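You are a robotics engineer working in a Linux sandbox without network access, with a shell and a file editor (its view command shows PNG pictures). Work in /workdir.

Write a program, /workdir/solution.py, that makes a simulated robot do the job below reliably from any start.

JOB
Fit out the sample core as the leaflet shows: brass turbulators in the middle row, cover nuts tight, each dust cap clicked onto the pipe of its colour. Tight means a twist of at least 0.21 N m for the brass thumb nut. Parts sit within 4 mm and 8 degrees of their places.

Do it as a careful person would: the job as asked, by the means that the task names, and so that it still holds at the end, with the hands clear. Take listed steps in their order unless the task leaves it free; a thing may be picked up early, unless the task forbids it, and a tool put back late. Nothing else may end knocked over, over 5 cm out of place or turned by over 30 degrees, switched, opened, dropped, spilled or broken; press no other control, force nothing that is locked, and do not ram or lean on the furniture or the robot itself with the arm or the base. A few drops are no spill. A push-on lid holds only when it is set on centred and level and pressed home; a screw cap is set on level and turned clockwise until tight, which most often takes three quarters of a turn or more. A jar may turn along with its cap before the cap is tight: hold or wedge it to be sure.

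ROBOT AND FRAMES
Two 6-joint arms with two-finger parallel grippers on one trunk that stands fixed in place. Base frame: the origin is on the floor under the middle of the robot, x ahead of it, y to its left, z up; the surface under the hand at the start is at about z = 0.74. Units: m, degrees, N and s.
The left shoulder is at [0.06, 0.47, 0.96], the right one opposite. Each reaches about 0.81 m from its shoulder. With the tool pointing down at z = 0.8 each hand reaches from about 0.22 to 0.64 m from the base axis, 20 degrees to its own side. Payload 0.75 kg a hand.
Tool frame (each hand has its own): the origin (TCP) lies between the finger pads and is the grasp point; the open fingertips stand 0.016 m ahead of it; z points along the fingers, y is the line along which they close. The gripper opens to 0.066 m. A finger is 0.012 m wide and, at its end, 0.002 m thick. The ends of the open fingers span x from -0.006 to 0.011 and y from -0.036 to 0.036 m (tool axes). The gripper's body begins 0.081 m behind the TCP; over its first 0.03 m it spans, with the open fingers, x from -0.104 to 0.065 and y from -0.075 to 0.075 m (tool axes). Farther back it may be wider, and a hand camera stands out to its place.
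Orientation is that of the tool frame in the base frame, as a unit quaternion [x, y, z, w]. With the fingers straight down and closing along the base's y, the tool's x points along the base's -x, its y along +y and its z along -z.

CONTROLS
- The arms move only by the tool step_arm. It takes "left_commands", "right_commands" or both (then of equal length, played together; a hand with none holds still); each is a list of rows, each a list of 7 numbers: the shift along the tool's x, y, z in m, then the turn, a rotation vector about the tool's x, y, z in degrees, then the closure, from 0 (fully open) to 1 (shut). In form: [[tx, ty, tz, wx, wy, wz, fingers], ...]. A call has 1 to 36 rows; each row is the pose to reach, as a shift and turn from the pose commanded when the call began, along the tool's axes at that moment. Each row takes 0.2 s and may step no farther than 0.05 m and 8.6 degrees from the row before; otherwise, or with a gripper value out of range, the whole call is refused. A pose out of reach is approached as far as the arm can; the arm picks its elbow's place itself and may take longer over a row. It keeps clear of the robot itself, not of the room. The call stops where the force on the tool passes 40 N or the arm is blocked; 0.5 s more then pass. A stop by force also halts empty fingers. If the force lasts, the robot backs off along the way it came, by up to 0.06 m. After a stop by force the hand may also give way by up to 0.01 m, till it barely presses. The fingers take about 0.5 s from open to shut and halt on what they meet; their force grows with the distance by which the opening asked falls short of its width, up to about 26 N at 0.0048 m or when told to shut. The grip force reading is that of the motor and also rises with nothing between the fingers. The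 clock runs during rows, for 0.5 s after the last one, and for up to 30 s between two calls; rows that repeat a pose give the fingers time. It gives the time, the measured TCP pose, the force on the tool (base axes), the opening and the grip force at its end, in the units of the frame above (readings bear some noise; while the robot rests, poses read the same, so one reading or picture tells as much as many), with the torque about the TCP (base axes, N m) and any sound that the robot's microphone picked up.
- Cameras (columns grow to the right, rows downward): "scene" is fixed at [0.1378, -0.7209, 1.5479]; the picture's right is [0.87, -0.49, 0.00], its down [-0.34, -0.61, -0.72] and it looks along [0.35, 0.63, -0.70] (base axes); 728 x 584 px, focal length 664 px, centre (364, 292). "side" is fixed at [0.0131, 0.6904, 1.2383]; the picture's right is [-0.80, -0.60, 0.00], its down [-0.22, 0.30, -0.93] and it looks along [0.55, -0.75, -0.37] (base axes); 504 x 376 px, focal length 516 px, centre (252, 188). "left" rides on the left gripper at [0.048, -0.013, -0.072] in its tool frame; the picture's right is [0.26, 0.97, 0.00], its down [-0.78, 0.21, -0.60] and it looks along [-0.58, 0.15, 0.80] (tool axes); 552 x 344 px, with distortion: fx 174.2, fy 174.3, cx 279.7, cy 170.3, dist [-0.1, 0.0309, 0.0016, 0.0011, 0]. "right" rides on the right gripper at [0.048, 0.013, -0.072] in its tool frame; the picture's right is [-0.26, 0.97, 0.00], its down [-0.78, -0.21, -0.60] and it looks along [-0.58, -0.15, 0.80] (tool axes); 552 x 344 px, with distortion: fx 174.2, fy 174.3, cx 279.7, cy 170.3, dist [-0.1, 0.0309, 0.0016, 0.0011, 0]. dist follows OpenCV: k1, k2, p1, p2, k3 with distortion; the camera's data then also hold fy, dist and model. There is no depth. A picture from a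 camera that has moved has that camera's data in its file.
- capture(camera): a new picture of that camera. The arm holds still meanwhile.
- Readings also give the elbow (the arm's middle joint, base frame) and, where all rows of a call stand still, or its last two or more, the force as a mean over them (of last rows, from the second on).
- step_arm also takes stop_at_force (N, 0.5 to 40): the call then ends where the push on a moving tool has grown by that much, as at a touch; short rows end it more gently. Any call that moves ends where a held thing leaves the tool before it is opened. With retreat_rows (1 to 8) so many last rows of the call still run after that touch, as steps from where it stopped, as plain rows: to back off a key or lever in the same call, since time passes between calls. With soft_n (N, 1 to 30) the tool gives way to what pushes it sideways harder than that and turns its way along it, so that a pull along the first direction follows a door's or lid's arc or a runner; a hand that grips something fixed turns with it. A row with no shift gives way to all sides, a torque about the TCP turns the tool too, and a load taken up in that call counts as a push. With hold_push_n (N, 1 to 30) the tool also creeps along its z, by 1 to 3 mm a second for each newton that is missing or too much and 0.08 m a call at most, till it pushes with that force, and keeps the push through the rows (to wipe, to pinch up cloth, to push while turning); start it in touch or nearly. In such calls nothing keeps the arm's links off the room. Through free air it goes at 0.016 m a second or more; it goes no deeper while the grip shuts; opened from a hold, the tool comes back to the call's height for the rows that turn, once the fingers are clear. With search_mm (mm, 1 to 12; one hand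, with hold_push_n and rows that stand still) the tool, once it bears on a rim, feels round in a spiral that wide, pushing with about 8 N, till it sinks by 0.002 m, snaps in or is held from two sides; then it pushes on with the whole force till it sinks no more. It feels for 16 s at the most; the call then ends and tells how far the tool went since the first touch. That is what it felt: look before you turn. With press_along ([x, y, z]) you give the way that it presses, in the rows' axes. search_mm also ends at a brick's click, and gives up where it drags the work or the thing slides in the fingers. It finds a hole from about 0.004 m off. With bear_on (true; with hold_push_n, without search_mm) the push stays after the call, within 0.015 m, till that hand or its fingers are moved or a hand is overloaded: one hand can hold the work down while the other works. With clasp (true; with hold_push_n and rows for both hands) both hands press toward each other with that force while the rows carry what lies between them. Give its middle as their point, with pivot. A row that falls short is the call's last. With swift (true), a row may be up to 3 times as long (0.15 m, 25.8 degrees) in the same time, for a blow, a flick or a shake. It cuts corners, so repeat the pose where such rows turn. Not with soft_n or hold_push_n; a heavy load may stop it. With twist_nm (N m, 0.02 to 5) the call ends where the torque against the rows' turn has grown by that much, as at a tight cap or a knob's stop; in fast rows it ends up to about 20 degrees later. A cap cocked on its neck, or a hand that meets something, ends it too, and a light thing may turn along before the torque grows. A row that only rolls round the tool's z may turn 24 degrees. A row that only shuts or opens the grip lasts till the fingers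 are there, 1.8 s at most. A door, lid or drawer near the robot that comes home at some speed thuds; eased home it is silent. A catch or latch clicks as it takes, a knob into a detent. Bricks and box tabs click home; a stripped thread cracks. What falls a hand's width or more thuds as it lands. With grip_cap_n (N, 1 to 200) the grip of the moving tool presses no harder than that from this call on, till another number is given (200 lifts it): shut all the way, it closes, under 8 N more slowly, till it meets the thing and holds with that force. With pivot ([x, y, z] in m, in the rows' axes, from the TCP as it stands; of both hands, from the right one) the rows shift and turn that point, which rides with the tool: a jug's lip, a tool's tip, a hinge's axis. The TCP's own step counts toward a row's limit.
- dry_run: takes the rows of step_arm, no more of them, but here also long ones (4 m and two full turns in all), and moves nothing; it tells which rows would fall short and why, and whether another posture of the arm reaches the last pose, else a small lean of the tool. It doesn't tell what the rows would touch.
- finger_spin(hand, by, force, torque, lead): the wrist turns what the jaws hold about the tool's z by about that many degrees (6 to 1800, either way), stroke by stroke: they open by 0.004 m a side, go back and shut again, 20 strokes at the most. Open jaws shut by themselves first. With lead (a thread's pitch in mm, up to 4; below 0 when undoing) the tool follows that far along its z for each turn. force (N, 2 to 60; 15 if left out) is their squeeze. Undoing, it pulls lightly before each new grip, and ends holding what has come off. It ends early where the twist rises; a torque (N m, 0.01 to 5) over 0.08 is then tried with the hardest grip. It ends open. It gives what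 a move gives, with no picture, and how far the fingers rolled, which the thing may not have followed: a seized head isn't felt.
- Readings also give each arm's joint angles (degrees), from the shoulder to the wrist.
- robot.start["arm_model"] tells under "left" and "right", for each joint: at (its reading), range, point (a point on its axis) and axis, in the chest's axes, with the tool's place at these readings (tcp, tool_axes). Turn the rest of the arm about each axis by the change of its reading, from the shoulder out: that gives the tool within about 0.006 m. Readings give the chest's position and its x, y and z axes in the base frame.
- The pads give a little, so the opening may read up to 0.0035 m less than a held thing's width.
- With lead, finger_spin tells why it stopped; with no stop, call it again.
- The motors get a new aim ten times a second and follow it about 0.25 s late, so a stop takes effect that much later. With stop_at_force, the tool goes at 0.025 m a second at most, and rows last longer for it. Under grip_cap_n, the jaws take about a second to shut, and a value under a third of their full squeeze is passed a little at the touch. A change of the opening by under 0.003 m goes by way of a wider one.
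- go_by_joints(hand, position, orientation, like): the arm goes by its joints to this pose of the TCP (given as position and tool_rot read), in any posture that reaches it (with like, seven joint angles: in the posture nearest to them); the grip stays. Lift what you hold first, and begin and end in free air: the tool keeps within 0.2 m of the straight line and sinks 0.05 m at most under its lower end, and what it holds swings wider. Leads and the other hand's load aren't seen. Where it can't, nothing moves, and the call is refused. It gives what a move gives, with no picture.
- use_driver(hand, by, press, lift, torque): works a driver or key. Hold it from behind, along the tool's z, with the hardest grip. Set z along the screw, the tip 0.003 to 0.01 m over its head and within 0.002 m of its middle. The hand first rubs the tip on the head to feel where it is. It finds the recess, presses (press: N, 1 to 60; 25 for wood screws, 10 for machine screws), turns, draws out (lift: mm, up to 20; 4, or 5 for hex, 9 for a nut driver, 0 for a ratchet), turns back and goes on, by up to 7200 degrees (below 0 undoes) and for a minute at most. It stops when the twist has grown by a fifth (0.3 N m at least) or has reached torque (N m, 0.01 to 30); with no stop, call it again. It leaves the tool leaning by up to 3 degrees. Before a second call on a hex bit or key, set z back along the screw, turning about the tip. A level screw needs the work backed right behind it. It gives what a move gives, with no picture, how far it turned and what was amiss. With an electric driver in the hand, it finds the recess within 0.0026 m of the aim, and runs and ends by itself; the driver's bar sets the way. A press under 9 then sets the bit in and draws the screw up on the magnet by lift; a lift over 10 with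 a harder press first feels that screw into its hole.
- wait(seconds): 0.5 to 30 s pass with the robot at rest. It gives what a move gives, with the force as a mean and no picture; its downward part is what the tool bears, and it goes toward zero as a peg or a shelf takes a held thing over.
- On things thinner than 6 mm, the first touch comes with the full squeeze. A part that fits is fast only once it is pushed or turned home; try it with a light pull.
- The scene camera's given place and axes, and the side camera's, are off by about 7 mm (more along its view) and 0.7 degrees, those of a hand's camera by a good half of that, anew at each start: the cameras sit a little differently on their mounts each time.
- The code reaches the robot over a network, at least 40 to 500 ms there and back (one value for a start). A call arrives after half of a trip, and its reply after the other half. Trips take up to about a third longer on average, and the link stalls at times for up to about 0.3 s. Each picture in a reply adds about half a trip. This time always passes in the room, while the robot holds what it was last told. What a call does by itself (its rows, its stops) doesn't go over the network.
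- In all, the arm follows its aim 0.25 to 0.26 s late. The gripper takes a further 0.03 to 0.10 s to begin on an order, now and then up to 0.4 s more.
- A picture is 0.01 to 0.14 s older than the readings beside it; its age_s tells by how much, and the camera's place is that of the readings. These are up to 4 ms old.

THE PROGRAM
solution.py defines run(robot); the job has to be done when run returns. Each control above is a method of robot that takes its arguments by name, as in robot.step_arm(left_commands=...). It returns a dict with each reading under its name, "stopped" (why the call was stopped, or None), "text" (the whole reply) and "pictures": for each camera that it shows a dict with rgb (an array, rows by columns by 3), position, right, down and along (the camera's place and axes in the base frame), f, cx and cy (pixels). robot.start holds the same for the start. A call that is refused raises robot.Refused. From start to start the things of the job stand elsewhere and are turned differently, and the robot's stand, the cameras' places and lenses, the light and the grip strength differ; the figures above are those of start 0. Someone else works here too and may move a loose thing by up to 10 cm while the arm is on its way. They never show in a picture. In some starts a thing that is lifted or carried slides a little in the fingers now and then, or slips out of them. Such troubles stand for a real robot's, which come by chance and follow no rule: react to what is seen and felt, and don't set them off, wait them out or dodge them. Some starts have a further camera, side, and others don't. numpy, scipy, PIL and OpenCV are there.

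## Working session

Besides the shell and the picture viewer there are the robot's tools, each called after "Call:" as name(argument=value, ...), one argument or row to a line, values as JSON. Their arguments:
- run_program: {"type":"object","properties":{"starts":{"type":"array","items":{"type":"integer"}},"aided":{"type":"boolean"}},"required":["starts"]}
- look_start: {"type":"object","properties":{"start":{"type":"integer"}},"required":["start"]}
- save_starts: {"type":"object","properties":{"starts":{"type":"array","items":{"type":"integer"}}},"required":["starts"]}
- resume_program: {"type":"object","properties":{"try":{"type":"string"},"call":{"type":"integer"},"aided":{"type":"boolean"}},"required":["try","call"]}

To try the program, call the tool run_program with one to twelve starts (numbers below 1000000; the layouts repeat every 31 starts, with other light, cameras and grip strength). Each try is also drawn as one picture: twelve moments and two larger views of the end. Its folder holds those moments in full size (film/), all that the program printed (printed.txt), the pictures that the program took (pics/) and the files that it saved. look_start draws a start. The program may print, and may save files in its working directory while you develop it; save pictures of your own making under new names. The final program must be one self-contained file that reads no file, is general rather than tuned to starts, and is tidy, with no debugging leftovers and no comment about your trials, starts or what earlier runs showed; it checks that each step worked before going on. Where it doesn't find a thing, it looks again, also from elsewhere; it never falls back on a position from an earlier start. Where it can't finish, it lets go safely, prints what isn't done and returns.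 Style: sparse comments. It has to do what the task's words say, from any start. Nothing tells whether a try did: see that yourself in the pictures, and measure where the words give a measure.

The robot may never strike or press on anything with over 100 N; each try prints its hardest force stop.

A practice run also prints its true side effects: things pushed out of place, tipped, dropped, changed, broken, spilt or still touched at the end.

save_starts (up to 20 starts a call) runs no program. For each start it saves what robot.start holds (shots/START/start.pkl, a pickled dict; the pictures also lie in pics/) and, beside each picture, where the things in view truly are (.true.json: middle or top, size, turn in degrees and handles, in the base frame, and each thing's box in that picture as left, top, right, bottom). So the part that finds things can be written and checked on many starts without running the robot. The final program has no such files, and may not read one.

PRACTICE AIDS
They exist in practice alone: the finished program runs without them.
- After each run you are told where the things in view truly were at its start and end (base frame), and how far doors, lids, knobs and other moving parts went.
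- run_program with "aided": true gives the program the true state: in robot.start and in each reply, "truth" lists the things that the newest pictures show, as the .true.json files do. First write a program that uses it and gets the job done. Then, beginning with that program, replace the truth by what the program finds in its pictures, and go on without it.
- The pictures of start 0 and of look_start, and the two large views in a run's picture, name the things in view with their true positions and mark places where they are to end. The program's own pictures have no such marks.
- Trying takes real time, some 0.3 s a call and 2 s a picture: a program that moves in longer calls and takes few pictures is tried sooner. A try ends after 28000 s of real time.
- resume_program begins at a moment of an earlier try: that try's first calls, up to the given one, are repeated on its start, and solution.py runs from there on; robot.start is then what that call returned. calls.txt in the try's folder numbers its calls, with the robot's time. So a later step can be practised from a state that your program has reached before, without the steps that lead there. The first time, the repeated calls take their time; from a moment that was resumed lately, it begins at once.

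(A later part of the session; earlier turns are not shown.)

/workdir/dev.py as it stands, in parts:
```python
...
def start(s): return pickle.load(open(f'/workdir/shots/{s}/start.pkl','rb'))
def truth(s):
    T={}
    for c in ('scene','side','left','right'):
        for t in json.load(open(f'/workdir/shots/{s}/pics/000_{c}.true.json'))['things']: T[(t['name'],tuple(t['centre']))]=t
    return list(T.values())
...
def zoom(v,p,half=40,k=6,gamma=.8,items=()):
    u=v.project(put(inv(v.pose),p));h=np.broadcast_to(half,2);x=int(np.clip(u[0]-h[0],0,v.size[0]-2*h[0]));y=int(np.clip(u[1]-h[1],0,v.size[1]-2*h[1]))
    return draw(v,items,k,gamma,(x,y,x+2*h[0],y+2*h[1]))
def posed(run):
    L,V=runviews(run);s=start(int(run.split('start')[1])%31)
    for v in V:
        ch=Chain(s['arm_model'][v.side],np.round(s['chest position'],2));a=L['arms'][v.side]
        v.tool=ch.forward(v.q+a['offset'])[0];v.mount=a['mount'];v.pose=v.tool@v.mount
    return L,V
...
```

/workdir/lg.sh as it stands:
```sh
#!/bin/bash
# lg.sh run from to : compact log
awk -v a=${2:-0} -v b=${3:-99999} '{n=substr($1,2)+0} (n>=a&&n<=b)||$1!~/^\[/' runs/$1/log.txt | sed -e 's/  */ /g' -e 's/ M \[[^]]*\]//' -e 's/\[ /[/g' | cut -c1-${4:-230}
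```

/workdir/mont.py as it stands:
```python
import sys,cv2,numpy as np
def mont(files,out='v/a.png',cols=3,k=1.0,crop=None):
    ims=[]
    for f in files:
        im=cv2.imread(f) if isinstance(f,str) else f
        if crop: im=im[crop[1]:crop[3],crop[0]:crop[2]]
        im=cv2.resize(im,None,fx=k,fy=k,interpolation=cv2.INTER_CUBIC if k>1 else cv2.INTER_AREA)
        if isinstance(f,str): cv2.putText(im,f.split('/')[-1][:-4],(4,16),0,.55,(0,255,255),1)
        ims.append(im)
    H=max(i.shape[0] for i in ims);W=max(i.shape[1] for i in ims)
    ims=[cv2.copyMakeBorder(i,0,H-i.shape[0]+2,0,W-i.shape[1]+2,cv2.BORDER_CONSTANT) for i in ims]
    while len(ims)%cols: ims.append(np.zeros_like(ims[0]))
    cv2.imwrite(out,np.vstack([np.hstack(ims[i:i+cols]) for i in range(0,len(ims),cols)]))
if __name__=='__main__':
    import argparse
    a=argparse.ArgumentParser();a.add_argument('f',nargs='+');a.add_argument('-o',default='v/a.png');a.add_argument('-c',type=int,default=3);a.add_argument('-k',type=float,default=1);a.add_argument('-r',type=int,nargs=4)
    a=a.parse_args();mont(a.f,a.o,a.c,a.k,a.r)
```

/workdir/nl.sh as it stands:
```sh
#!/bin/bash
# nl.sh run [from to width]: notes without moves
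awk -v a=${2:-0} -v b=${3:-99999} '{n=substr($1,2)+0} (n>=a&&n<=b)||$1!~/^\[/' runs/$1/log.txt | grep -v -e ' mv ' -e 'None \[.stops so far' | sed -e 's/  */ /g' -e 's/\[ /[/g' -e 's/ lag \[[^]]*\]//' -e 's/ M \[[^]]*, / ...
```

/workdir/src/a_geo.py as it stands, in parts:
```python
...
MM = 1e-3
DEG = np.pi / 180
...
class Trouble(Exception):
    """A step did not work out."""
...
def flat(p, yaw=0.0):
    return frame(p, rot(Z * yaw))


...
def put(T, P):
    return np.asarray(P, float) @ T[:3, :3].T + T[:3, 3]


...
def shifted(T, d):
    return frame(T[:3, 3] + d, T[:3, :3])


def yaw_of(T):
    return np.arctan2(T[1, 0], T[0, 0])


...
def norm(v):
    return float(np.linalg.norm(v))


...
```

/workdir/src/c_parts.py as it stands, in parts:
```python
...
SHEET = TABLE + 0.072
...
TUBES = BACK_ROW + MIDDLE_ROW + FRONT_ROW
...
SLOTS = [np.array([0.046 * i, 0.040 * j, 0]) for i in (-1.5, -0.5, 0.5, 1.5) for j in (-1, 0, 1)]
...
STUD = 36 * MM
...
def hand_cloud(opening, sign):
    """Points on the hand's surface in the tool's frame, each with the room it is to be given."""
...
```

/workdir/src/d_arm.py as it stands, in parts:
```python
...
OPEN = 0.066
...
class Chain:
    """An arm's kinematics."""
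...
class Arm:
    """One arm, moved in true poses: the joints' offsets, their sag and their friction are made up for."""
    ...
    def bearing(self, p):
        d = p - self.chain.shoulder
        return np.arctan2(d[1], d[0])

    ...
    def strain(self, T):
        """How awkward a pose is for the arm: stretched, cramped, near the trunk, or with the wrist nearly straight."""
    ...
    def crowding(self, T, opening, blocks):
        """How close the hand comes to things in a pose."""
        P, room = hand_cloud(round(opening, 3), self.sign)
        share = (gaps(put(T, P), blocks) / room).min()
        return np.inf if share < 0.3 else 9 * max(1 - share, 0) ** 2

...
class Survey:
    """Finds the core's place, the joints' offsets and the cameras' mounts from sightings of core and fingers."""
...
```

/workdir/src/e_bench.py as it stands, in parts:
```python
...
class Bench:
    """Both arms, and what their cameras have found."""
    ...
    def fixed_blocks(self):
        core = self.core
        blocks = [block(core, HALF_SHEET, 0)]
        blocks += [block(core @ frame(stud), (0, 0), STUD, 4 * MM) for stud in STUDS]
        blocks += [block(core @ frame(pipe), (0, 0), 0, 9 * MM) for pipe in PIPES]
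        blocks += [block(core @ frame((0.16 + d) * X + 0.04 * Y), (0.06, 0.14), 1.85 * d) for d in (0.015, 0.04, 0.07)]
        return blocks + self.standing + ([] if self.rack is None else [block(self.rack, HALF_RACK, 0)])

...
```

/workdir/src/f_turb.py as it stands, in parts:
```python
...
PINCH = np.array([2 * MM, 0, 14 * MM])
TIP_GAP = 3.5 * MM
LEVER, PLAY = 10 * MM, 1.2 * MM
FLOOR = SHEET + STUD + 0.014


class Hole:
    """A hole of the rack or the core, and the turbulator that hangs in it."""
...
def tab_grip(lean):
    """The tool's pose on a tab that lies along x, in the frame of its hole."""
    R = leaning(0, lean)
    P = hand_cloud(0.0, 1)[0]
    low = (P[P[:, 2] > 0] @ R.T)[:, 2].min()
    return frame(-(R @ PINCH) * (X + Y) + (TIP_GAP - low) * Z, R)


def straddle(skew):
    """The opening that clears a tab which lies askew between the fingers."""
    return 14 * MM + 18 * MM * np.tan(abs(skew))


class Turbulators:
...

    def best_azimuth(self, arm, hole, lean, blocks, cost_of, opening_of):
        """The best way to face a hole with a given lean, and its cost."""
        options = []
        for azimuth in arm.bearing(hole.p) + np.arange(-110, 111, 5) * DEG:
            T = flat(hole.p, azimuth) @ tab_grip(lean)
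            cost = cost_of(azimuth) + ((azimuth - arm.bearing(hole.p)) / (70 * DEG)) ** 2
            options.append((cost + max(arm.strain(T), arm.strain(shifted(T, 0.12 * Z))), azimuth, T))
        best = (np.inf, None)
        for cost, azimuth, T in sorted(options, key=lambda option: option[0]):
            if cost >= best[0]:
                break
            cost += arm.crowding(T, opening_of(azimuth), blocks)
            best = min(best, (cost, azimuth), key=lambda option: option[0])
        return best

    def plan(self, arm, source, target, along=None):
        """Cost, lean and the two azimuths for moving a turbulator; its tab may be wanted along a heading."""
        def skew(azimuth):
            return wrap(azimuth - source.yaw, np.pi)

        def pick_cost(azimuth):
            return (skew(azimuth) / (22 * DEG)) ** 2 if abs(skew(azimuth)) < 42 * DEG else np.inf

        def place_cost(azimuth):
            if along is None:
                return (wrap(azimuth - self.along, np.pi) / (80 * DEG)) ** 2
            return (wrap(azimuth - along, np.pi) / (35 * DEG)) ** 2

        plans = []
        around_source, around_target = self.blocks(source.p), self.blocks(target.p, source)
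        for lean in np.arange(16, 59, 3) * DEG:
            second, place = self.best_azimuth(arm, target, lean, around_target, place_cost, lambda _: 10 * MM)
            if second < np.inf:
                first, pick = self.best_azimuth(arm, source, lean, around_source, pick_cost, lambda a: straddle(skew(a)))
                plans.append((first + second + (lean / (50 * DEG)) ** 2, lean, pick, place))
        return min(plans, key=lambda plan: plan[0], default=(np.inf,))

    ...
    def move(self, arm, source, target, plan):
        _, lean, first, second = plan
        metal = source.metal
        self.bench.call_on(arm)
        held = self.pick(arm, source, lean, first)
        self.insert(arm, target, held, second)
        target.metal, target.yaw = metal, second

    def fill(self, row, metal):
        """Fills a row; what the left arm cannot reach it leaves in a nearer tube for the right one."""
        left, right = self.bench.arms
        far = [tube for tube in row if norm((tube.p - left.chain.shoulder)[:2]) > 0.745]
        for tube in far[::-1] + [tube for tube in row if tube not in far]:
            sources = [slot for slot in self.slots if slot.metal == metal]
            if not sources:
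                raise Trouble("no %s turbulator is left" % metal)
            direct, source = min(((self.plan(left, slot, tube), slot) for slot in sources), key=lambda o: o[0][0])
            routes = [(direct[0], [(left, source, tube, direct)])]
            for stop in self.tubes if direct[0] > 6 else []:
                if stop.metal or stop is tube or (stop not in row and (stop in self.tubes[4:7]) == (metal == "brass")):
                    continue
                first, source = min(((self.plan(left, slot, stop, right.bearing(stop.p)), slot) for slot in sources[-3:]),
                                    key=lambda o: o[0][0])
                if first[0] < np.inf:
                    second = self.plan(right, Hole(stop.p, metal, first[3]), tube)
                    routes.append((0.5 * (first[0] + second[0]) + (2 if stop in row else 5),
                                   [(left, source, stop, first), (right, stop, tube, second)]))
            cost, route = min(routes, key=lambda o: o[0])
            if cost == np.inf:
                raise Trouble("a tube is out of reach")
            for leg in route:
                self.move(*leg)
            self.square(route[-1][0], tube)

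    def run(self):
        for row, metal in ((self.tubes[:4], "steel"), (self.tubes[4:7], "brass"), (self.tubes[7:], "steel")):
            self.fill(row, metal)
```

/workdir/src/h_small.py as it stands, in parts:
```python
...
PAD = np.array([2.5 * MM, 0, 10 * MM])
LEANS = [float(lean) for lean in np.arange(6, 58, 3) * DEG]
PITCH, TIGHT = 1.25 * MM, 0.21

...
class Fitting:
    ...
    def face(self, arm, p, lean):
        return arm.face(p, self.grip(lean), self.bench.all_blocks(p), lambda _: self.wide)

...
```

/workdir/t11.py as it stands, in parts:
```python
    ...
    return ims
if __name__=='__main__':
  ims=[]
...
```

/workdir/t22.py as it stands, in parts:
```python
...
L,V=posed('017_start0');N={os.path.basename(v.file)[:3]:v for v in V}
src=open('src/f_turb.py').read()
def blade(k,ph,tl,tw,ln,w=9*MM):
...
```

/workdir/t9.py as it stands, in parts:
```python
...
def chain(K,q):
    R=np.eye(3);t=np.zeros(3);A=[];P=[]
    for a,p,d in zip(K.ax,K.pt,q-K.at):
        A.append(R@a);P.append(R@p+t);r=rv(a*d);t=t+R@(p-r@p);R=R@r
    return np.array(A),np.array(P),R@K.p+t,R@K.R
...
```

```bash
cd /workdir; for r in runs/01[5-9]* runs/02* runs/03*; do a=$(stat -c %Y $r/solution.py); b=$(stat -c %Y $r/log.txt); echo $(basename $r) $(date -d @$a +%T) real $((b-a)) $(tail -1 $r/calls.txt | cut -c1-20) pics $(ls $r/pics | grep -c png); done; ./nl.sh 020_start4 0 9999 200 | head -40
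```

```text
015_start0 16:29:18 real 179 173 172.3 s step_arm pics 6
016_start0 16:37:40 real 294 223 322.0 s step_arm pics 6
017_start0 16:58:56 real 299 112 165.1 s step_arm pics 42
018_start0 17:07:16 real 733 303 470.2 s step_arm pics 54
018_start16 17:07:17 real 344 149 228.1 s capture pics 38
018_start4 17:07:17 real 130 58 91.7 s capture pics 29
018_start8 17:07:15 real 745 295 479.9 s capture pics 52
019_start4 17:27:11 real 213 74 118.3 s capture pics 29
019_start8 17:27:10 real 266 94 152.9 s capture pics 30
020_start4 17:33:24 real 286 120 174.8 s capture pics 34
020_start8 17:33:23 real 265 100 159.2 s capture pics 31
021_start0 17:50:33 real 235 103 133.7 s step_arm pics 36
021_start4 17:50:34 real 165 77 103.8 s step_arm pics 28
022_start0 17:58:42 real 93 36 55.0 s step_arm pics 17
022_start6 17:58:38 real 96 38 55.7 s step_arm pics 17
023_start6 18:02:08 real 92 38 57.1 s step_arm pics 17
024_start6 18:05:23 real 81 37 53.7 s step_arm pics 17
025_start0 18:08:49 real 164 62 110.0 s step_arm pics 17
025_start6 18:08:44 real 162 63 105.4 s step_arm pics 17
026_start14 18:17:55 real 227 99 153.4 s step_arm pics 35
026_start25 18:17:52 real 175 76 124.2 s capture pics 33
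026_start4 18:17:55 real 298 119 190.2 s step_arm pics 41
027_start13 18:30:53 real 628 217 409.1 s step_arm pics 74
027_start24 18:30:53 real 247 100 143.2 s capture pics 35
027_start25 18:30:53 real 400 155 272.9 s step_arm pics 51
028_start13 18:49:16 real 1069 309 689.1 s step_arm pics 81
028_start24 18:49:16 real 1717 460 1013.4 s step_ar pics 110
028_start25 18:49:15 real 1129 325 716.7 s go_by_jo pics 82
029_start25 19:22:45 real 160 327 95.2 s dry_run pics 6
030_start0 19:29:27 real 1075 329 667.6 s step_arm pics 75
030_start24 19:29:25 real 1211 391 823.2 s step_arm pics 73
030_start25 19:29:25 real 110 53 92.0 s capture pics 28
031_start24 19:57:51 real 1430 453 918.5 s step_arm pics 86
031_start6 19:57:49 real 1579 478 1020.4 s step_ar pics 93
032_start25 20:53:38 real 650 251 443.4 s capture pics 76
032_start4 20:53:39 real 2151 629 1346.8 s step_ar pics 116
[44] core [634.73 23.49 812.94 0. 0. -0.44]
[48] rack [539.73 216.54 811.51 0. 0. 17.35] ['steel', 'brass', 'steel', 'brass', 'steel', 'steel', 'steel', 'steel', 'brass', None, 'steel', 'steel']
[48] MOVE left 2 1 steel 11.7 [58. -70.4 -37.52] skew 2
[58] INHAND [0.81 -0.11 -0.2 ] 0.84 op 0.7
[76] TAB 1 False 0.53 off 0.0
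[76] TAB 1 True 0.74 off 60.6
[87] TAB 1 False 0.53 off 0.0
[87] TAB 1 True 0.73 off 59.3
[97] TAB 1 False 0.52 off 0.0
[97] TAB 1 True 0.71 off 59.1
[107] TAB 1 False 0.53 off 0.0
[107] TAB 1 True 0.73 off 60.0
[118] TAB 1 False 0.52 off 0.0
[118] TAB 1 True 0.73 off 59.7
[120] Traceback (most recent call last):
 File "solution.py", line 1190, in run
 try: body(_Rb(robot))
 ~~~~^^^^^^^^^^^^
 File "solution.py", line 1216, in body
 try: T.run()
 ~~~~~^^
 File "solution.py", line 1148, in run
 self.fill(row, metal)
 ~~~~~~~~~^^^^^^^^^^^^
 File "solution.py", line 1141, in fill
 raise Trouble("a tube is out of reach")
<run_path>.Trouble: a tube is out of reach
```

```bash
cd /workdir; ./lg.sh 020_start4 56 88 220; ./nl.sh 020_start8 0 9999 200 | head -12; ls runs/020_start4/pics | tail -24
```

```text
[56] mv l 7 [455.61 244.3 903.24] q [11. 16. 122. 85. 47. -125.] lag [-0.03 -2.17 -0.83 -0.03 0.36 0.18] F [-0.6 0.6 -4.8] op 0.7 24.4 t 94.3 
[57] mv l 17 [658.61 10.68 914.72] q [37. 59. 40. -2. 24. 2.] lag [0.12 -0.29 -0.57 0.15 0.06 -0.33] F [2.8 -1.3 2.8] op 0.7 24.4 t 98.4 
[58] INHAND [0.81 -0.11 -0.2 ] 0.84 op 0.7
[59] mv l 3 [657.78 10.33 908.11] q [38. 59. 41. -2. 23. 2.] lag [0.11 -0.49 -0.29 0.1 -0.03 -0.21] F [2.2 -0.9 2.4] op 0.7 24.2 t 99.9 
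[60] mv l 2 [657.44 10.58 903.23] q [37. 59. 41. -1. 22. 2.] lag [-0.15 -0.52 -0.13 -0.17 -0.24 0.04] F [1.4 -1.6 2.7] op 0.7 23.4 t 101.0 
[61] mv l 4 [658.5 11.82 885.71] q [37. 60. 42. -1. 20. 2.] lag [-0.09 -0.5 -0.06 -0.19 -0.27 0.1 ] F [2.1 -2. 2. ] op 0.7 23.8 t 102.5 
[62] mv l 4 [657.37 10.9 863.29] q [37. 62. 43. -1. 18. 1.] lag [0.15 -0.62 -0.15 -0.75 -0.06 0.69] F [1.9 -1.3 2.5] op 0.7 24.0 t 104.0 
[63] mv l 4 [657.06 11.57 842.66] q [37. 64. 42. -0. 17. 1.] lag [-0.09 -0.61 -0.35 -0.94 -1.01 0.95] F [-10. 6.4 3.2] op 0.7 23.7 t 105.4 
[64] mv l 3 [658.05 10.71 831.74] q [37. 66. 41. -0. 16. 1.] lag [-0.12 -0.57 -0.43 -0.93 -1.12 0.82] F [-9.9 7.7 3.2] op 0.7 24.4 t 106.7 
[65] mv l 3 [658.27 11.43 830.83] q [37. 66. 41. -0. 16. 1.] lag [-0.1 -0.53 -0.75 -0.61 -0.72 0.63] F [6. -4.8 -0.5] op 9.9 0.0 t 108.9 
[66] mv l 3 [657.35 11.93 846.93] q [37. 64. 41. -1. 19. 1.] lag [-0.12 -3.4 -0.42 -0. 0.05 -0.12] F [4.4 -2.5 -4.3] op 9.9 0.1 t 110.2 
[67] mv l 3 [642.31 9.1 835.25] q [39. 63. 46. -5. 17. 6.] lag [0.08 -3.46 0.11 -0.06 -0.38 0.12] F [12. -9.4 -4.4] op 0.0 19.0 t 111.4 
[68] mv l 3 [642.89 9.17 842.29] q [38. 62. 46. -4. 18. 5.] lag [-0.1 -3.16 -0.94 -0.85 0.03 0.79] F [-0.3 -0.4 -3.7] op 0.0 18.4 t 112.7 
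[69] mv l 2 [645.27 9.7 845.88] q [38. 62. 46. -5. 18. 6.] lag [-0.06 -0.53 -1.46 0.28 0.11 -0.23] F [-6.4 5.2 0.9] op 0.0 18.6 t 113.8 
[70] mv l 4 [644.39 8.03 834.68] q [38. 63. 45. -4. 17. 5.] lag [0.24 -0.67 -0.21 -1.11 -0.79 1.19] F [-9.5 7.3 2.5] op 0.0 18.8 t 115.2 
[71] mv l 2 [644.6 7.76 833.77] q [39. 63. 45. -5. 17. 5.] lag [0.21 -0.67 -0.03 -0.74 -0.74 0.89] F [-6.3 5.3 2.7] op 0.0 18.4 t 116.3 
[72] mv l 7 [651.94 19.53 829.05] q [37. 63. 46. -2. 15. 2.] lag [-0.25 -0.89 -0.52 1.18 -0.02 -1.05] F [-3.1 2.6 1.7] op 0.0 18.8 t 118.3 
[73] mv l 2 [653.72 20.42 830.75] q [37. 63. 46. -2. 16. 2.] lag [-0.28 -0.69 -0.64 1.78 0.05 -1.81] F [-10.3 8.1 1.1] op 0.0 18.8 t 119.4 
[74] mv l 1 [648.59 23.37 828.44] q [37. 62. 49. -2. 14. 2.] lag [0.06 -2.13 -0.95 0.94 0.07 -0.95] F [12.2 -8.1 -1.4] op 0.0 18.8 t 120.4 
[75] mv l 6 [648.82 23.1 873.6 ] q [37. 58. 47. -2. 21. 1.] lag [0.07 -3.83 0.34 -0.11 -0.56 0.06] F [-0.3 0.1 -3.2] op 0.0 18.8 t 122.3 
[76] TAB 1 False 0.53 off 0.0
[76] TAB 1 True 0.74 off 60.6
[77] mv l 3 [643.37 4.97 850.26] q [39. 62. 45. -6. 18. 7.] lag [0.1 -0.41 -0.68 0.22 -0.43 -0.18] F [-9.3 8. 2.2] op 0.0 18.3 t 124.0 
[78] mv l 2 [642.89 4.98 842.34] q [39. 63. 45. -6. 18. 8.] lag [0.07 -0.57 -0.58 0.33 -0.68 -0.59] F [-8.4 8.3 2.5] op 0.0 19.2 t 125.1 
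[79] mv l 2 [643.91 4.03 837.37] q [39. 64. 44. -5. 18. 6.] lag [-0.13 -0.87 0.04 -0.83 -0.93 0.67] F [-9.1 6.6 3.1] op 0.0 19.1 t 126.2 
[80] mv l 2 [644.55 3.91 834.37] q [39. 64. 44. -6. 16. 7.] lag [-0.17 -0.85 0.58 -0.19 -0.39 0.31] F [2.6 -1.8 1.8] op 0.0 19.4 t 127.2 
[81] mv l 2 [642.52 5.52 828.35] q [39. 64. 45. -5. 16. 6.] lag [-0.15 -2.62 0.27 -0.47 -0.49 0.62] F [8.6 -7.9 -1.8] op 0.0 18.9 t 128.3 
[82] mv l 9 [651.84 20.9 828.28] q [37. 63. 47. -0. 15. 1.] lag [-0.18 -0.99 -0.61 0.24 0.33 -0.31] F [-1.5 0.5 1.1] op 0.0 19.0 t 130.7 
[83] mv l 2 [653.27 20.05 833. ] q [37. 63. 46. -0. 16. 0.] lag [-0.23 -0.53 -0.58 0.14 -0.17 -0.15] F [-10.6 7.1 2.6] op 0.0 18.5 t 131.8 
[84] mv l 2 [654.46 20.26 831.51] q [37. 64. 46. 0. 16. 0.] lag [-0.22 -0.6 -0.18 0.13 -0.65 -0.13] F [-11. 7.8 1.8] op 0.0 19.3 t 132.8 
[85] mv l 1 [650.7 22.83 828.17] q [37. 62. 48. -1. 14. 1.] lag [0.07 -2.42 -0.15 0.75 0.02 -0.75] F [13.9 -8.9 -0.7] op 0.0 19.3 t 133.7 
[86] mv l 6 [649.57 22.88 872.92] q [37. 58. 48. -1. 20. 2.] lag [-0.01 -3.43 -0.58 0.26 0.08 -0.42] F [0. 1.4 -3. ] op 0.0 18.8 t 135.6 
[87] TAB 1 False 0.53 off 0.0
[87] TAB 1 True 0.73 off 59.3
[88] mv l 3 [640.89 3.58 850.57] q [39. 61. 46. -6. 18. 7.] lag [-0.12 -0.16 -1.12 0.24 -0.27 -0.27] F [-7.6 6.8 2.5] op 0.0 19.0 t 137.3 
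 File "solution.py", line 1190, in run
 try: body(_Rb(robot))
 ~~~~^^^^^^^^^^^^
 File "solution.py", line 1216, in body
 try: T.run()
 ~~~~~^^
 File "solution.py", line 1148, in run
 self.fill(row, metal)
 ~~~~~~~~~^^^^^^^^^^^^
 File "solution.py", line 1141, in fill
 raise Trouble("a tube is out of reach")
<run_path>.Trouble: a tube is out of reach

[44] core [579.19 -73.74 812.99 0. 0. -0.46]
[48] rack [539.3 172.25 811.31 0. 0. -5.94] ['steel', 'brass', 'steel', 'brass', 'steel', 'steel', 'steel', 'steel', 'brass', None, 'steel', 'steel']
[48] MOVE left 11 6 steel 7.5 [58. -80.65 -29.23] skew 15
[58] INHAND [-0.5 0.09 -0.68] 0.85 op 1.0
[67] MOVE right 18 2 steel 4.4 [55. 4.89 61.97] skew 34
[77] INHAND [-0.2 -0.32 -0.62] 0.69 op 0.7
[98] TAB 2 False 0.30 off 0.0
[98] TAB 2 False 0.49 off 0.0
[100] Traceback (most recent call last):
 File "solution.py", line 1190, in run
 try: body(_Rb(robot))
 ~~~~^^^^^^^^^^^^
053_left.json
053_left.png
056_left.json
056_left.png
058_left.json
058_left.png
061_left.json
061_left.png
074_left.json
074_left.png
095_left.json
095_left.png
108_left.json
108_left.png
120_left.json
120_left.png
131_left.json
131_left.png
143_left.json
143_left.png
144_left.json
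144_left.png
146_scene.json
146_scene.png
```

```bash
cd /workdir; cat > t60.py <<'E'
from dev import *
L,V=posed('020_start4')
core=L['core'];p=put(core,TUBES[1])
ims=[]
for v in V[-9:]:
    if v.side=='left' and v.n>70:
        print(v.n,v.file);ims.append(zoom(v,p,45,5))
mont(ims,cols=3)
L,V=posed('020_start8')
E
python t60.py
```

```text
76 /workdir/runs/020_start4/pics/095_left.png
87 /workdir/runs/020_start4/pics/108_left.png
97 /workdir/runs/020_start4/pics/120_left.png
107 /workdir/runs/020_start4/pics/131_left.png
118 /workdir/runs/020_start4/pics/143_left.png
119 /workdir/runs/020_start4/pics/144_left.png
```

View /workdir/v/a.png

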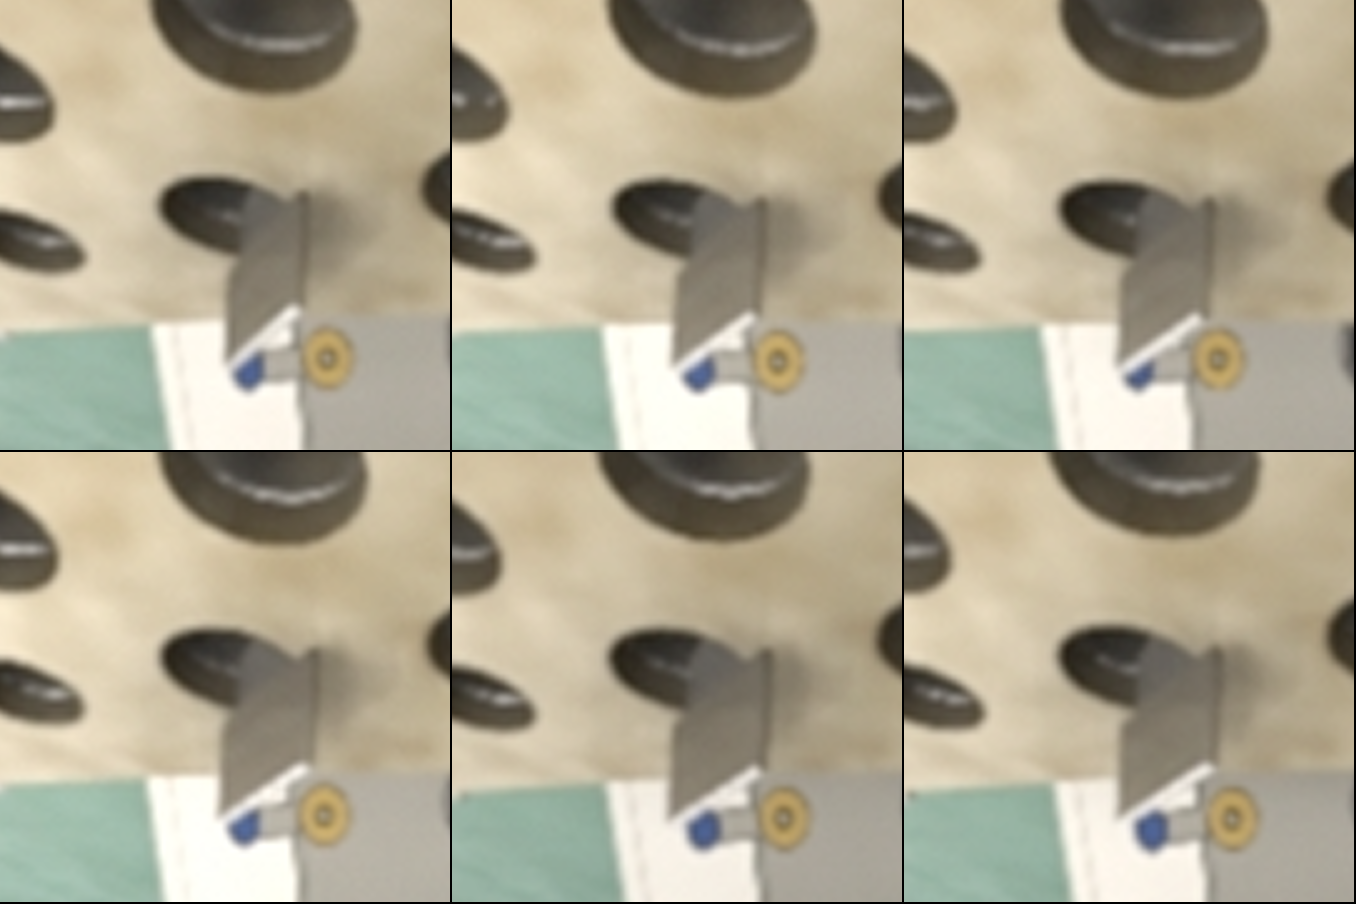

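```bash
cd /workdir; grep -l "class.*Mock\|__new__" t*.py | head; cat t52.py | head -50
```

```text
t12.py
from dev import *
rows=[]
for run in sorted(os.listdir('runs'))[-16:]:
    if not os.path.exists(f'runs/{run}/log.pkl'): continue
    L=pickle.load(open(f'runs/{run}/log.pkl','rb'));s=start(int(run.split('start')[1])%31)
    ch={k:Chain(s['arm_model'][k],np.round(s['chest position'],2)) for k in('left','right')};last=None
    for m in L['moves']:
        c=ch[m['side']];T,ax,pt=c.forward(m['q']);J=np.vstack([np.cross(ax,T[:3,3]-pt).T,ax.T]);tau=J.T@np.r_[m['F'],m['M']]
        cur=(m['side'],m['q'],np.r_[(m['aim']-m['q'])/DEG,tau])
        if last and last[0]==cur[0] and np.abs(last[1]-cur[1]).max()<2*DEG: rows.append(cur[2]-last[2])
        last=cur
R=np.array(rows);print(len(R))
for j in range(6):
    l,t=R[:,j],R[:,6+j];k=np.abs(l)>np.percentile(np.abs(l),85);k2=np.abs(t)>np.percentile(np.abs(t),95)
    print(j,'by lag',np.percentile(l[k]/t[k],[25,50,75]),'by tau',np.percentile(l[k2]/t[k2],[25,50,75]),'corr %.2f'%np.corrcoef(l,t)[0,1])
```

```bash
cd /workdir; cat t12.py | head -40; python -c "
import pickle,numpy as np
np.set_printoptions(precision=3,suppress=True)
c=pickle.load(open('cores.pkl','rb'));print(type(c), len(c));
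for k in list(c)[:3] if isinstance(c,dict) else range(3): print(k,c[k])
"
```

```text
from dev import *
ims=[]
for s in (0,9,2):
    ch,D=pickle.load(open(f'runs/007_start{s}/steps.pkl','rb'));c=Chain.__new__(Chain);c.__dict__=ch;E=[]
    for d in D:
        a=d[1].copy();a[1]=d[2][1];A=c.forward(a)[0];Q=c.forward(d[2])[0];Rz=rot(Z*35*DEG)
        E.append(np.r_[Rz@(Q[:3,3]-A[:3,3])*1e3,rotvec(A[:3,:3].T@Q[:3,:3])/DEG,Rz@d[3]])
    E=np.array(E);W,H=len(D)*4+10,110;rows=[]
    for j,nm in enumerate('rad tan z rx ry rz Frad Ftan Fz'.split()):
        im=np.full((H,W,3),255,np.uint8);lo=E[:,j].min();hi=E[:,j].max()
        cv2.polylines(im,[np.array([(5+4*i,int(H-5-(y-lo)/(hi-lo)*(H-10))) for i,y in enumerate(E[:,j])])],False,(255,0,0))
        cv2.putText(im,'s%d %s %.2f..%.2f'%(s,nm,lo,hi),(W-190,14),0,.45,(0,0,255));rows.append(cv2.copyMakeBorder(im,0,1,0,0,0))
    ims.append(np.vstack(rows))
mont(ims)
<class 'dict'> 31
0 (np.float64(0.54), np.float64(-0.06599999999999998), np.float64(-1.0))
1 (np.float64(0.59), np.float64(0.03400000000000003), np.float64(1.0))
2 (np.float64(0.536), np.float64(-0.07599999999999998), np.float64(-1.0))
```

```bash
cd /workdir; cat > mock.py <<'E'
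from dev import *
CORES=pickle.load(open('/workdir/cores.pkl','rb'))
def mock(s):
    st=start(s);B=Bench.__new__(Bench);arms=[]
    for side in('left','right'):
        a=Arm.__new__(Arm);a.side=side;a.sign=1 if side=='left' else -1
        a.chain=Chain(st['arm_model'][side],np.round(st['chest position'],2));a.offset=np.zeros(6);a.weight=0
        c=hand_cloud(OPEN,a.sign)[0];a.hull=c[ConvexHull(c).vertices];a.load=np.zeros((0,3));arms.append(a)
    B.left,B.right=B.arms=arms;B.survey=Survey(arms);x,y,w=CORES[s];B.survey.core=flat([x,y,SHEET],w*DEG)
    B.lying=[];B.standing=[];B.busy=None;B.floor=SHEET+STUD+.014
    tr=truth(s);tb=[t for t in tr if 'turb' in t['name']];P=np.array([t['centre'][:2] for t in tb])
    best=(9,)
    for yaw in np.arange(-50,51,.5)*DEG:
        S=put(flat(0,yaw),SLOTS)[:,:2]
        for k in range(12):
            o=P[0]-S[k];d=np.linalg.norm(P[:,None]-(S+o),axis=2);e=d.min(1).mean()
            if e<best[0]:best=(e,yaw,o,d.argmin(1))
    B.rack=flat([*best[2],SHEET],best[1]);B.metals=[None]*12
    for t,k in zip(tb,best[3]):B.metals[k]=t['name'].split()[0]
    B.tr=tr
    return B
if __name__=='__main__':
    for s in range(31):
        B=mock(s);print(s,B.core[:2,3],B.rack[:2,3],'%.0f'%(yaw_of(B.rack)/DEG),''.join((m or '.')[0] for m in B.metals))
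E
python mock.py
```

```text
0 [ 0.54 -0.07] [0.51 0.23] 13 sbsbssssb.ss
1 [0.59 0.03] [0.57 0.3 ] -27 sbsbssssb.ss
2 [ 0.54 -0.08] [0.42 0.18] -23 sbsbssssb.ss
3 [ 0.54 -0.03] [0.55 0.21] -5 sbsbssssb.ss
4 [0.63 0.03] [0.54 0.22] 18 sbsbssssb.ss
5 [ 0.53 -0.02] [0.5  0.26] 32 sbsbssssb.ss
6 [ 0.53 -0.07] [0.53 0.23] 28 sbsbssssb.ss
7 [ 0.55 -0.04] [0.5  0.21] 5 sbsbssssb.ss
8 [ 0.59 -0.05] [0.54 0.18] -6 sbsbssssb.ss
9 [ 0.55 -0.06] [0.46 0.18] -8 sbsbssssb.ss
10 [0.59 0.01] [0.52 0.3 ] -8 sbsbssssb.ss
11 [0.54 0.03] [0.5  0.33] 10 sbsbssssb.ss
12 [0.54 0.02] [0.45 0.29] 1 sbsbssssb.ss
13 [ 0.53 -0.08] [0.5  0.23] -25 sbsbssssb.ss
14 [ 0.54 -0.07] [0.5  0.18] 6 sbsbssssb.ss
15 [ 0.58 -0.01] [0.57 0.25] -18 sbsbssssb.ss
16 [ 0.54 -0.06] [0.47 0.2 ] -39 sbsbssssb.ss
17 [0.54 0.03] [0.42 0.29] 13 sbsbssssb.ss
18 [0.54 0.04] [0.55 0.3 ] -2 sbsbssssb.ss
19 [ 0.53 -0.05] [0.46 0.22] 24 sbsbssssb.ss
20 [0.53 0.04] [0.57 0.26] -7 sbsbssssb.ss
21 [ 0.57 -0.02] [0.48 0.22] 34 sbsbssssb.ss
22 [ 0.53 -0.03] [0.53 0.24] 29 sbsbssssb.ss
23 [ 0.53 -0.07] [0.4  0.21] -12 sbsbssssb.ss
24 [ 0.52 -0.14] [0.5  0.16] -31 sbsbssssb.ss
25 [ 0.53 -0.02] [0.54 0.27] 6 sbsbssssb.ss
26 [0.54 0.04] [0.57 0.29] 10 sbsbssssb.ss
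27 [ 0.53 -0.07] [0.52 0.19] 30 sbsbssssb.ss
28 [ 0.52 -0.06] [0.47 0.2 ] -4 sbsbssssb.ss
29 [ 0.55 -0.02] [0.47 0.26] -13 sbsbssssb.ss
30 [ 0.59 -0.06] [0.48 0.17] 15 sbsbssssb.ss
```

```bash
cd /workdir; cp -r src src_bak1; python - <<'E'
s=open('src/f_turb.py').read()
a=s.index('    def best_azimuth(');b=s.index('    def plan(self')
s=s[:a]+s[b:]
s=s.replace('''            second, place = self.best_azimuth(arm, target, lean, around_target, place_cost, lambda _: 10 * MM)
            if second < np.inf:
                first, pick = self.best_azimuth(arm, source, lean, around_source, pick_cost, lambda a: straddle(skew(a)))
''','''            grip = tab_grip(lean)
            second, place = arm.face(target.p + DROP * Z, grip, around_target, lambda _: 10 * MM, place_cost, 0.1)
            if second < np.inf:
                first, pick = arm.face(source.p, grip, around_source, lambda a: straddle(skew(a)), pick_cost, 0.11)
''')
s=s.replace("TIP_GAP = 3.5 * MM\n","TIP_GAP, DROP = 3.5 * MM, 12 * MM\n")
s=s.replace("for lean in np.arange(16, 59, 3) * DEG:\n            grip","for lean in LEANS[3:]:\n            grip")
s=s.replace("FLOOR = SHEET + STUD + 0.014\n","FLOOR = SHEET + STUD + 0.014\nLEANS = [float(lean) for lean in np.arange(6, 61, 3) * DEG]\n")
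a=s.index('    def fill(self');b=s.index('    def run(self')
s=s[:a]+'''    def route(self, tube, row, metal):
        """The moves that fill a tube; what the left arm cannot reach it leaves in a nearer tube for the right one."""
        left, right = self.bench.arms
        sources = [slot for slot in self.slots if slot.metal == metal]
        if not sources:
            raise Trouble("no %s turbulator is left" % metal)

        def fetch(target, along=None):
            plan, source = min(((self.plan(left, slot, target, along), slot) for slot in sources), key=lambda o: o[0][0])
            return left, source, target, plan

        direct = fetch(tube)
        routes = [(direct[3][0], [direct])]
        stops = [stop for stop in self.tubes if not stop.metal and stop is not tube
                 and (stop in row or (stop in self.tubes[4:7]) != (metal == "brass"))]
        for stop in stops if routes[0][0] > 7 else []:
            first = fetch(stop, right.bearing(stop.p))
            if first[3][0] < np.inf:
                second = self.plan(right, Hole(stop.p, metal, first[3][3]), tube)
                cost = 0.6 * (first[3][0] + second[0]) + (2 if stop in row else 4)
                routes.append((cost, [first, (right, stop, tube, second)]))
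        cost, route = min(routes, key=lambda o: o[0])
        if cost == np.inf:
            raise Trouble("a tube is out of reach")
        return route

    def fill(self, row, metal):
        for tube in row:
            for leg in self.route(tube, row, metal):
                self.move(*leg)

'''+s[b:]
open('src/f_turb.py','w').write(s)
s=open('src/h_small.py').read()
s=s.replace("LEANS = [float(lean) for lean in np.arange(6, 58, 3) * DEG]\n","")
open('src/h_small.py','w').write(s)
E
cat > t61.py <<'E'
from mock import *
def test(s,d=(0,0)):
    B=mock(s);B.survey.core=shifted(B.core,np.r_[d,0]*MM)
    T=Turbulators.__new__(Turbulators);T.bench=B
    T.slots=[Hole(put(B.rack,p),m,yaw_of(B.rack)-90*DEG) for p,m in zip(SLOTS,B.metals)];T.tubes=[Hole(put(B.core,p)) for p in TUBES];T.along=yaw_of(B.core)+90*DEG
    H=T.slots+T.tubes;out=[]
    def mv(arm,a,b,plan):
        out.append('%s%d>%d:%.0f/%.0f'%(arm.side[0],H.index(a) if a in T.slots else H.index(a)-12,H.index(b)-12,plan[0],plan[1]/DEG));b.metal,b.yaw,a.metal=a.metal,plan[3],None
    T.move=mv;t=time.process_time()
    try:T.run()
    except Trouble as e:out.append(str(e))
    print(s,d,'%.0fs'%(time.process_time()-t),' '.join(out),flush=True)
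for a in sys.argv[1:]:
    a=[int(x) for x in a.split(',')];test(a[0],a[1:] or (0,0))
E
(python t61.py 4 8 30 1 0 > v/o1.txt &  python t61.py 24 10 15 16 13 > v/o2.txt; wait; cat v/o1.txt v/o2.txt)
```

```text
4 (0, 0) 6s a tube is out of reach
8 (0, 0) 19s l2>6:6/60 r6>0:5/60 l5>6:6/60 r6>1:4/60 l4>2:9/54 l11>6:6/60 r6>3:5/60 l1>6:6/60 r6>4:4/60 l3>5:5/54 l8>6:3/51 l0>10:4/54 r10>7:3/60 l7>8:4/57 l6>9:2/51 l10>10:2/51
30 (0, 0) 18s l2>6:5/60 r6>0:4/60 l5>6:5/60 r6>1:4/51 l4>2:9/54 l11>6:5/60 r6>3:4/60 l1>6:5/60 r6>4:4/60 l8>5:4/60 l3>6:3/54 l0>10:4/54 r10>7:2/57 l7>8:3/60 l6>9:2/51 l10>10:1/45
1 (0, 0) 4s l0>0:5/60 l6>1:4/60 l7>2:3/51 l2>3:3/39 l1>4:3/57 l8>5:2/45 l3>6:2/39 l4>7:3/48 l5>8:2/42 l10>9:3/51 l11>10:3/42
0 (0, 0) 9s l2>2:6/60 r2>0:3/51 l5>1:6/60 l4>2:3/51 l0>3:5/39 l1>4:4/60 l3>5:2/51 l8>6:2/45 l7>7:4/60 l6>8:2/51 l11>9:2/45 l10>10:1/36
24 (0, 0) 18s l2>6:9/60 r6>0:2/33 l5>6:9/60 r6>1:2/33 l4>6:9/60 r6>2:2/33 l0>6:10/60 r6>3:2/33 l1>6:8/60 r6>4:2/33 l3>10:6/54 r10>5:1/27 l8>6:5/60 l7>10:6/60 r10>7:2/30 l6>10:6/54 r10>8:3/18 l11>9:6/57 l10>10:4/54
10 (0, 0) 11s l2>0:10/57 l5>1:4/60 l4>2:3/51 l0>3:5/39 l1>4:3/60 l3>5:2/48 l8>6:2/42 l7>7:3/54 l6>8:2/48 l10>9:2/39 l11>10:2/33
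15 (0, 0) 11s l2>6:5/54 r6>0:7/57 l5>1:5/60 l4>2:3/51 l0>3:5/39 l1>4:4/57 l3>5:3/51 l8>6:3/42 l7>7:4/60 l6>8:3/48 l11>9:4/48 l10>10:4/51
16 (0, 0) 9s l0>2:7/60 r2>0:3/51 l6>1:7/60 l7>2:4/51 l2>3:6/39 l1>4:5/60 l8>5:3/51 l3>6:3/45 l4>7:4/60 l5>8:3/51 l10>9:3/45 l11>10:2/39
13 (0, 0) 14s l5>2:8/60 r2>0:3/51 l4>1:8/54 l2>2:4/51 l0>3:6/39 l1>4:6/60 l3>5:3/51 l8>6:3/45 l7>7:5/60 l6>8:3/54 l11>9:3/45 l10>10:3/39
```

```bash
cd /workdir; cat > t62.py <<'E'
from mock import *
B=mock(4);print(B.core[:2,3]);L,R=B.arms
for k in (0,1,2,3,4,5,6,7,10):
  p=put(B.core,TUBES[k])
  for arm in B.arms:
    out=[]
    for lean in (45,48,51,54,57,60,63,66):
        g=tab_grip(lean*DEG);az=arm.bearing(p)+np.arange(-60,61,5)*DEG
        ok=[a for a in az if max(arm.strain(flat(p,a)@g),arm.strain(flat(p+.11*Z,a)@g))<np.inf and arm.crowding(flat(p,a)@g,.02,B.fixed_blocks())<np.inf]
        c=arm.face(p+DROP*Z,g,B.fixed_blocks(),lambda _:.01,lift=.1)[0]
        out.append('%d:%s %.0f'%(lean,('%.0f..%.0f'%(ok[0]/DEG,ok[-1]/DEG) if ok else '-'),c))
    print(k,arm.side[0],'%.3f'%norm((p-arm.chain.shoulder)[:2]),' | '.join(out))
E
python t62.py
```

```text
[0.63 0.03]
0 l 0.786 45:- inf | 48:- inf | 51:- inf | 54:- inf | 57:- inf | 60:- inf | 63:- inf | 66:- inf
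0 r 0.747 45:- inf | 48:- inf | 51:36..41 inf | 54:36..41 inf | 57:36..46 inf | 60:41..41 inf | 63:41..41 inf | 66:41..41 inf
1 l 0.763 45:- inf | 48:- inf | 51:- inf | 54:- inf | 57:- 6 | 60:- 6 | 63:- 7 | 66:- 11
1 r 0.771 45:- inf | 48:- inf | 51:- inf | 54:- inf | 57:- inf | 60:- inf | 63:- inf | 66:- inf
2 l 0.741 45:- inf | 48:- inf | 51:-20..-20 4 | 54:-25..-15 3 | 57:-25..-15 2 | 60:-15..-15 1 | 63:-15..-10 1 | 66:-10..-10 4
2 r 0.795 45:- inf | 48:- inf | 51:- inf | 54:- inf | 57:- inf | 60:- inf | 63:- inf | 66:- inf
3 l 0.720 45:-43..-38 inf | 48:-43..-38 inf | 51:-43..-38 inf | 54:-48..-38 inf | 57:-48..-38 7 | 60:-43..-43 6 | 63:-43..-43 inf | 66:- inf
3 r 0.821 45:- inf | 48:- inf | 51:- inf | 54:- inf | 57:- inf | 60:- inf | 63:- inf | 66:- inf
4 l 0.749 45:- inf | 48:- inf | 51:- inf | 54:-50..-30 3 | 57:-55..-25 3 | 60:-45..-25 2 | 63:-45..-20 2 | 66:-45..-20 2
4 r 0.734 45:- inf | 48:29..29 4 | 51:19..34 2 | 54:14..34 1 | 57:14..34 1 | 60:14..34 1 | 63:14..34 1 | 66:14..34 0
5 l 0.726 45:-48..-28 4 | 48:-58..-18 2 | 51:-53..-13 1 | 54:-53..-8 1 | 57:-53..-8 1 | 60:-48..-8 0 | 63:-48..-8 0 | 66:-48..-8 0
5 r 0.759 45:- inf | 48:- inf | 51:- inf | 54:- inf | 57:36..46 5 | 60:31..46 5 | 63:31..46 4 | 66:31..46 4
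6 l 0.704 45:-35..-5 1 | 48:-30..-0 0 | 51:-35..-0 0 | 54:-35..5 0 | 57:-35..5 0 | 60:-35..5 0 | 63:-35..5 0 | 66:-40..5 0
6 r 0.784 45:- inf | 48:- inf | 51:- inf | 54:- inf | 57:- inf | 60:- inf | 63:- inf | 66:- inf
7 l 0.737 45:- inf | 48:-48..-38 4 | 51:-58..-28 3 | 54:-63..-23 2 | 57:-68..-18 1 | 60:-68..-18 1 | 63:-68..-18 1 | 66:-68..-18 0
7 r 0.697 45:9..69 0 | 48:4..74 0 | 51:-1..79 0 | 54:-1..79 0 | 57:-1..79 0 | 60:-1..79 0 | 63:-1..79 0 | 66:-1..79 0
10 l 0.666 45:-80..10 0 | 48:-80..15 0 | 51:-80..15 0 | 54:-80..15 0 | 57:-80..15 0 | 60:-25..15 0 | 63:-25..15 0 | 66:-20..15 0
10 r 0.775 45:- inf | 48:- inf | 51:- inf | 54:- inf | 57:- inf | 60:- inf | 63:- inf | 66:- inf
```

```bash
cd /workdir; python - <<'E'
s=open('src/f_turb.py').read()
s=s.replace("TIP_GAP, DROP = 3.5 * MM, 12 * MM\n","TIP_GAP = 3.5 * MM\nDROPS = np.array([1, 7, 13, 21, 30]) * MM\n")
s=s.replace('''            second, place = arm.face(target.p + DROP * Z, grip, around_target, lambda _: 10 * MM, place_cost, 0.1)
''','''            second, place = min((arm.face(target.p + drop * Z, grip, around_target, lambda _: 8 * MM,
                                          lambda a: place_cost(a) + drop / 0.01, 0.11 - drop) for drop in DROPS[2::2]),
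                                key=lambda option: option[0])
''')
s=s.replace("for stop in stops if routes[0][0] > 7 else []:","for stop in stops if routes[0][0] > 9 else []:")
open('src/f_turb.py','w').write(s)
E
(python t61.py 4 4,8,8 4,8,-15 4,0,-30 8,-10,-24 > v/o1.txt &  python t61.py 24 24,10,-10 10 15 30,10,-10 > v/o2.txt; wait; cat v/o1.txt v/o2.txt)
```

```text
4 (0, 0) 22s l2>4:9/60 r4>0:12/60 l11>1:10/60 l10>2:5/60 l5>3:6/60 l1>4:6/60 l8>5:4/57 l3>6:4/45 l4>7:5/60 l0>8:3/54 l7>9:3/45 l6>10:3/42
4 [8, 8] 9s a tube is out of reach
4 [8, -15] 9s a tube is out of reach
4 [0, -30] 24s l2>5:8/60 r5>0:13/60 l11>5:8/60 r5>1:14/60 l10>2:9/60 l5>3:6/60 l1>9:6/60 r9>4:6/60 l8>5:5/60 l3>6:5/51 l4>7:8/57 l7>8:4/57 l0>9:3/51 l6>10:3/45
8 [-10, -24] 31s l2>6:7/60 r6>0:6/60 l5>6:7/60 r6>1:5/51 l4>2:10/60 l11>3:7/60 l1>6:7/60 r6>4:5/60 l3>5:8/54 l8>6:5/51 l0>10:6/54 r10>7:4/54 l7>8:6/60 l6>9:4/54 l10>10:4/51
24 (0, 0) 32s l2>6:10/60 r6>0:3/33 l5>6:10/60 r6>1:3/33 l4>6:10/60 r6>2:3/33 l0>3:9/57 l1>6:10/60 r6>4:3/33 l3>10:7/54 r10>5:3/27 l8>6:6/60 l7>10:8/60 r10>7:3/30 l6>10:7/54 r10>8:4/18 l11>9:7/57 l10>10:5/54
24 [10, -10] 32s l2>6:12/60 r6>0:3/33 l5>6:12/60 r6>1:3/39 l4>6:12/60 r6>2:3/39 l0>3:11/57 l1>10:8/60 r10>4:3/30 l3>10:8/54 r10>5:3/30 l8>6:8/60 l7>10:8/60 r10>7:4/27 l6>10:9/54 r10>8:6/30 l11>9:8/60 l10>10:6/54
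10 (0, 0) 17s l2>0:11/60 l5>1:6/60 l4>2:4/51 l11>3:6/48 l1>4:5/60 l3>5:4/48 l8>6:4/42 l0>7:4/54 l7>8:4/48 l6>9:3/39 l10>10:3/33
15 (0, 0) 18s l2>6:6/54 r6>0:7/60 l5>1:6/60 l4>2:5/51 l0>3:6/39 l1>4:5/57 l3>5:4/51 l8>6:4/42 l7>7:5/60 l6>8:4/48 l11>9:6/48 l10>10:5/51
30 [10, -10] 30s l2>6:7/60 r6>0:6/60 l5>6:7/60 r6>1:6/51 l4>6:7/60 r6>2:5/60 l11>3:7/60 l1>6:7/60 r6>4:6/60 l8>5:9/57 l3>6:5/54 l7>10:6/57 r10>7:4/57 l10>8:6/60 l0>9:4/54 l6>10:3/48
```

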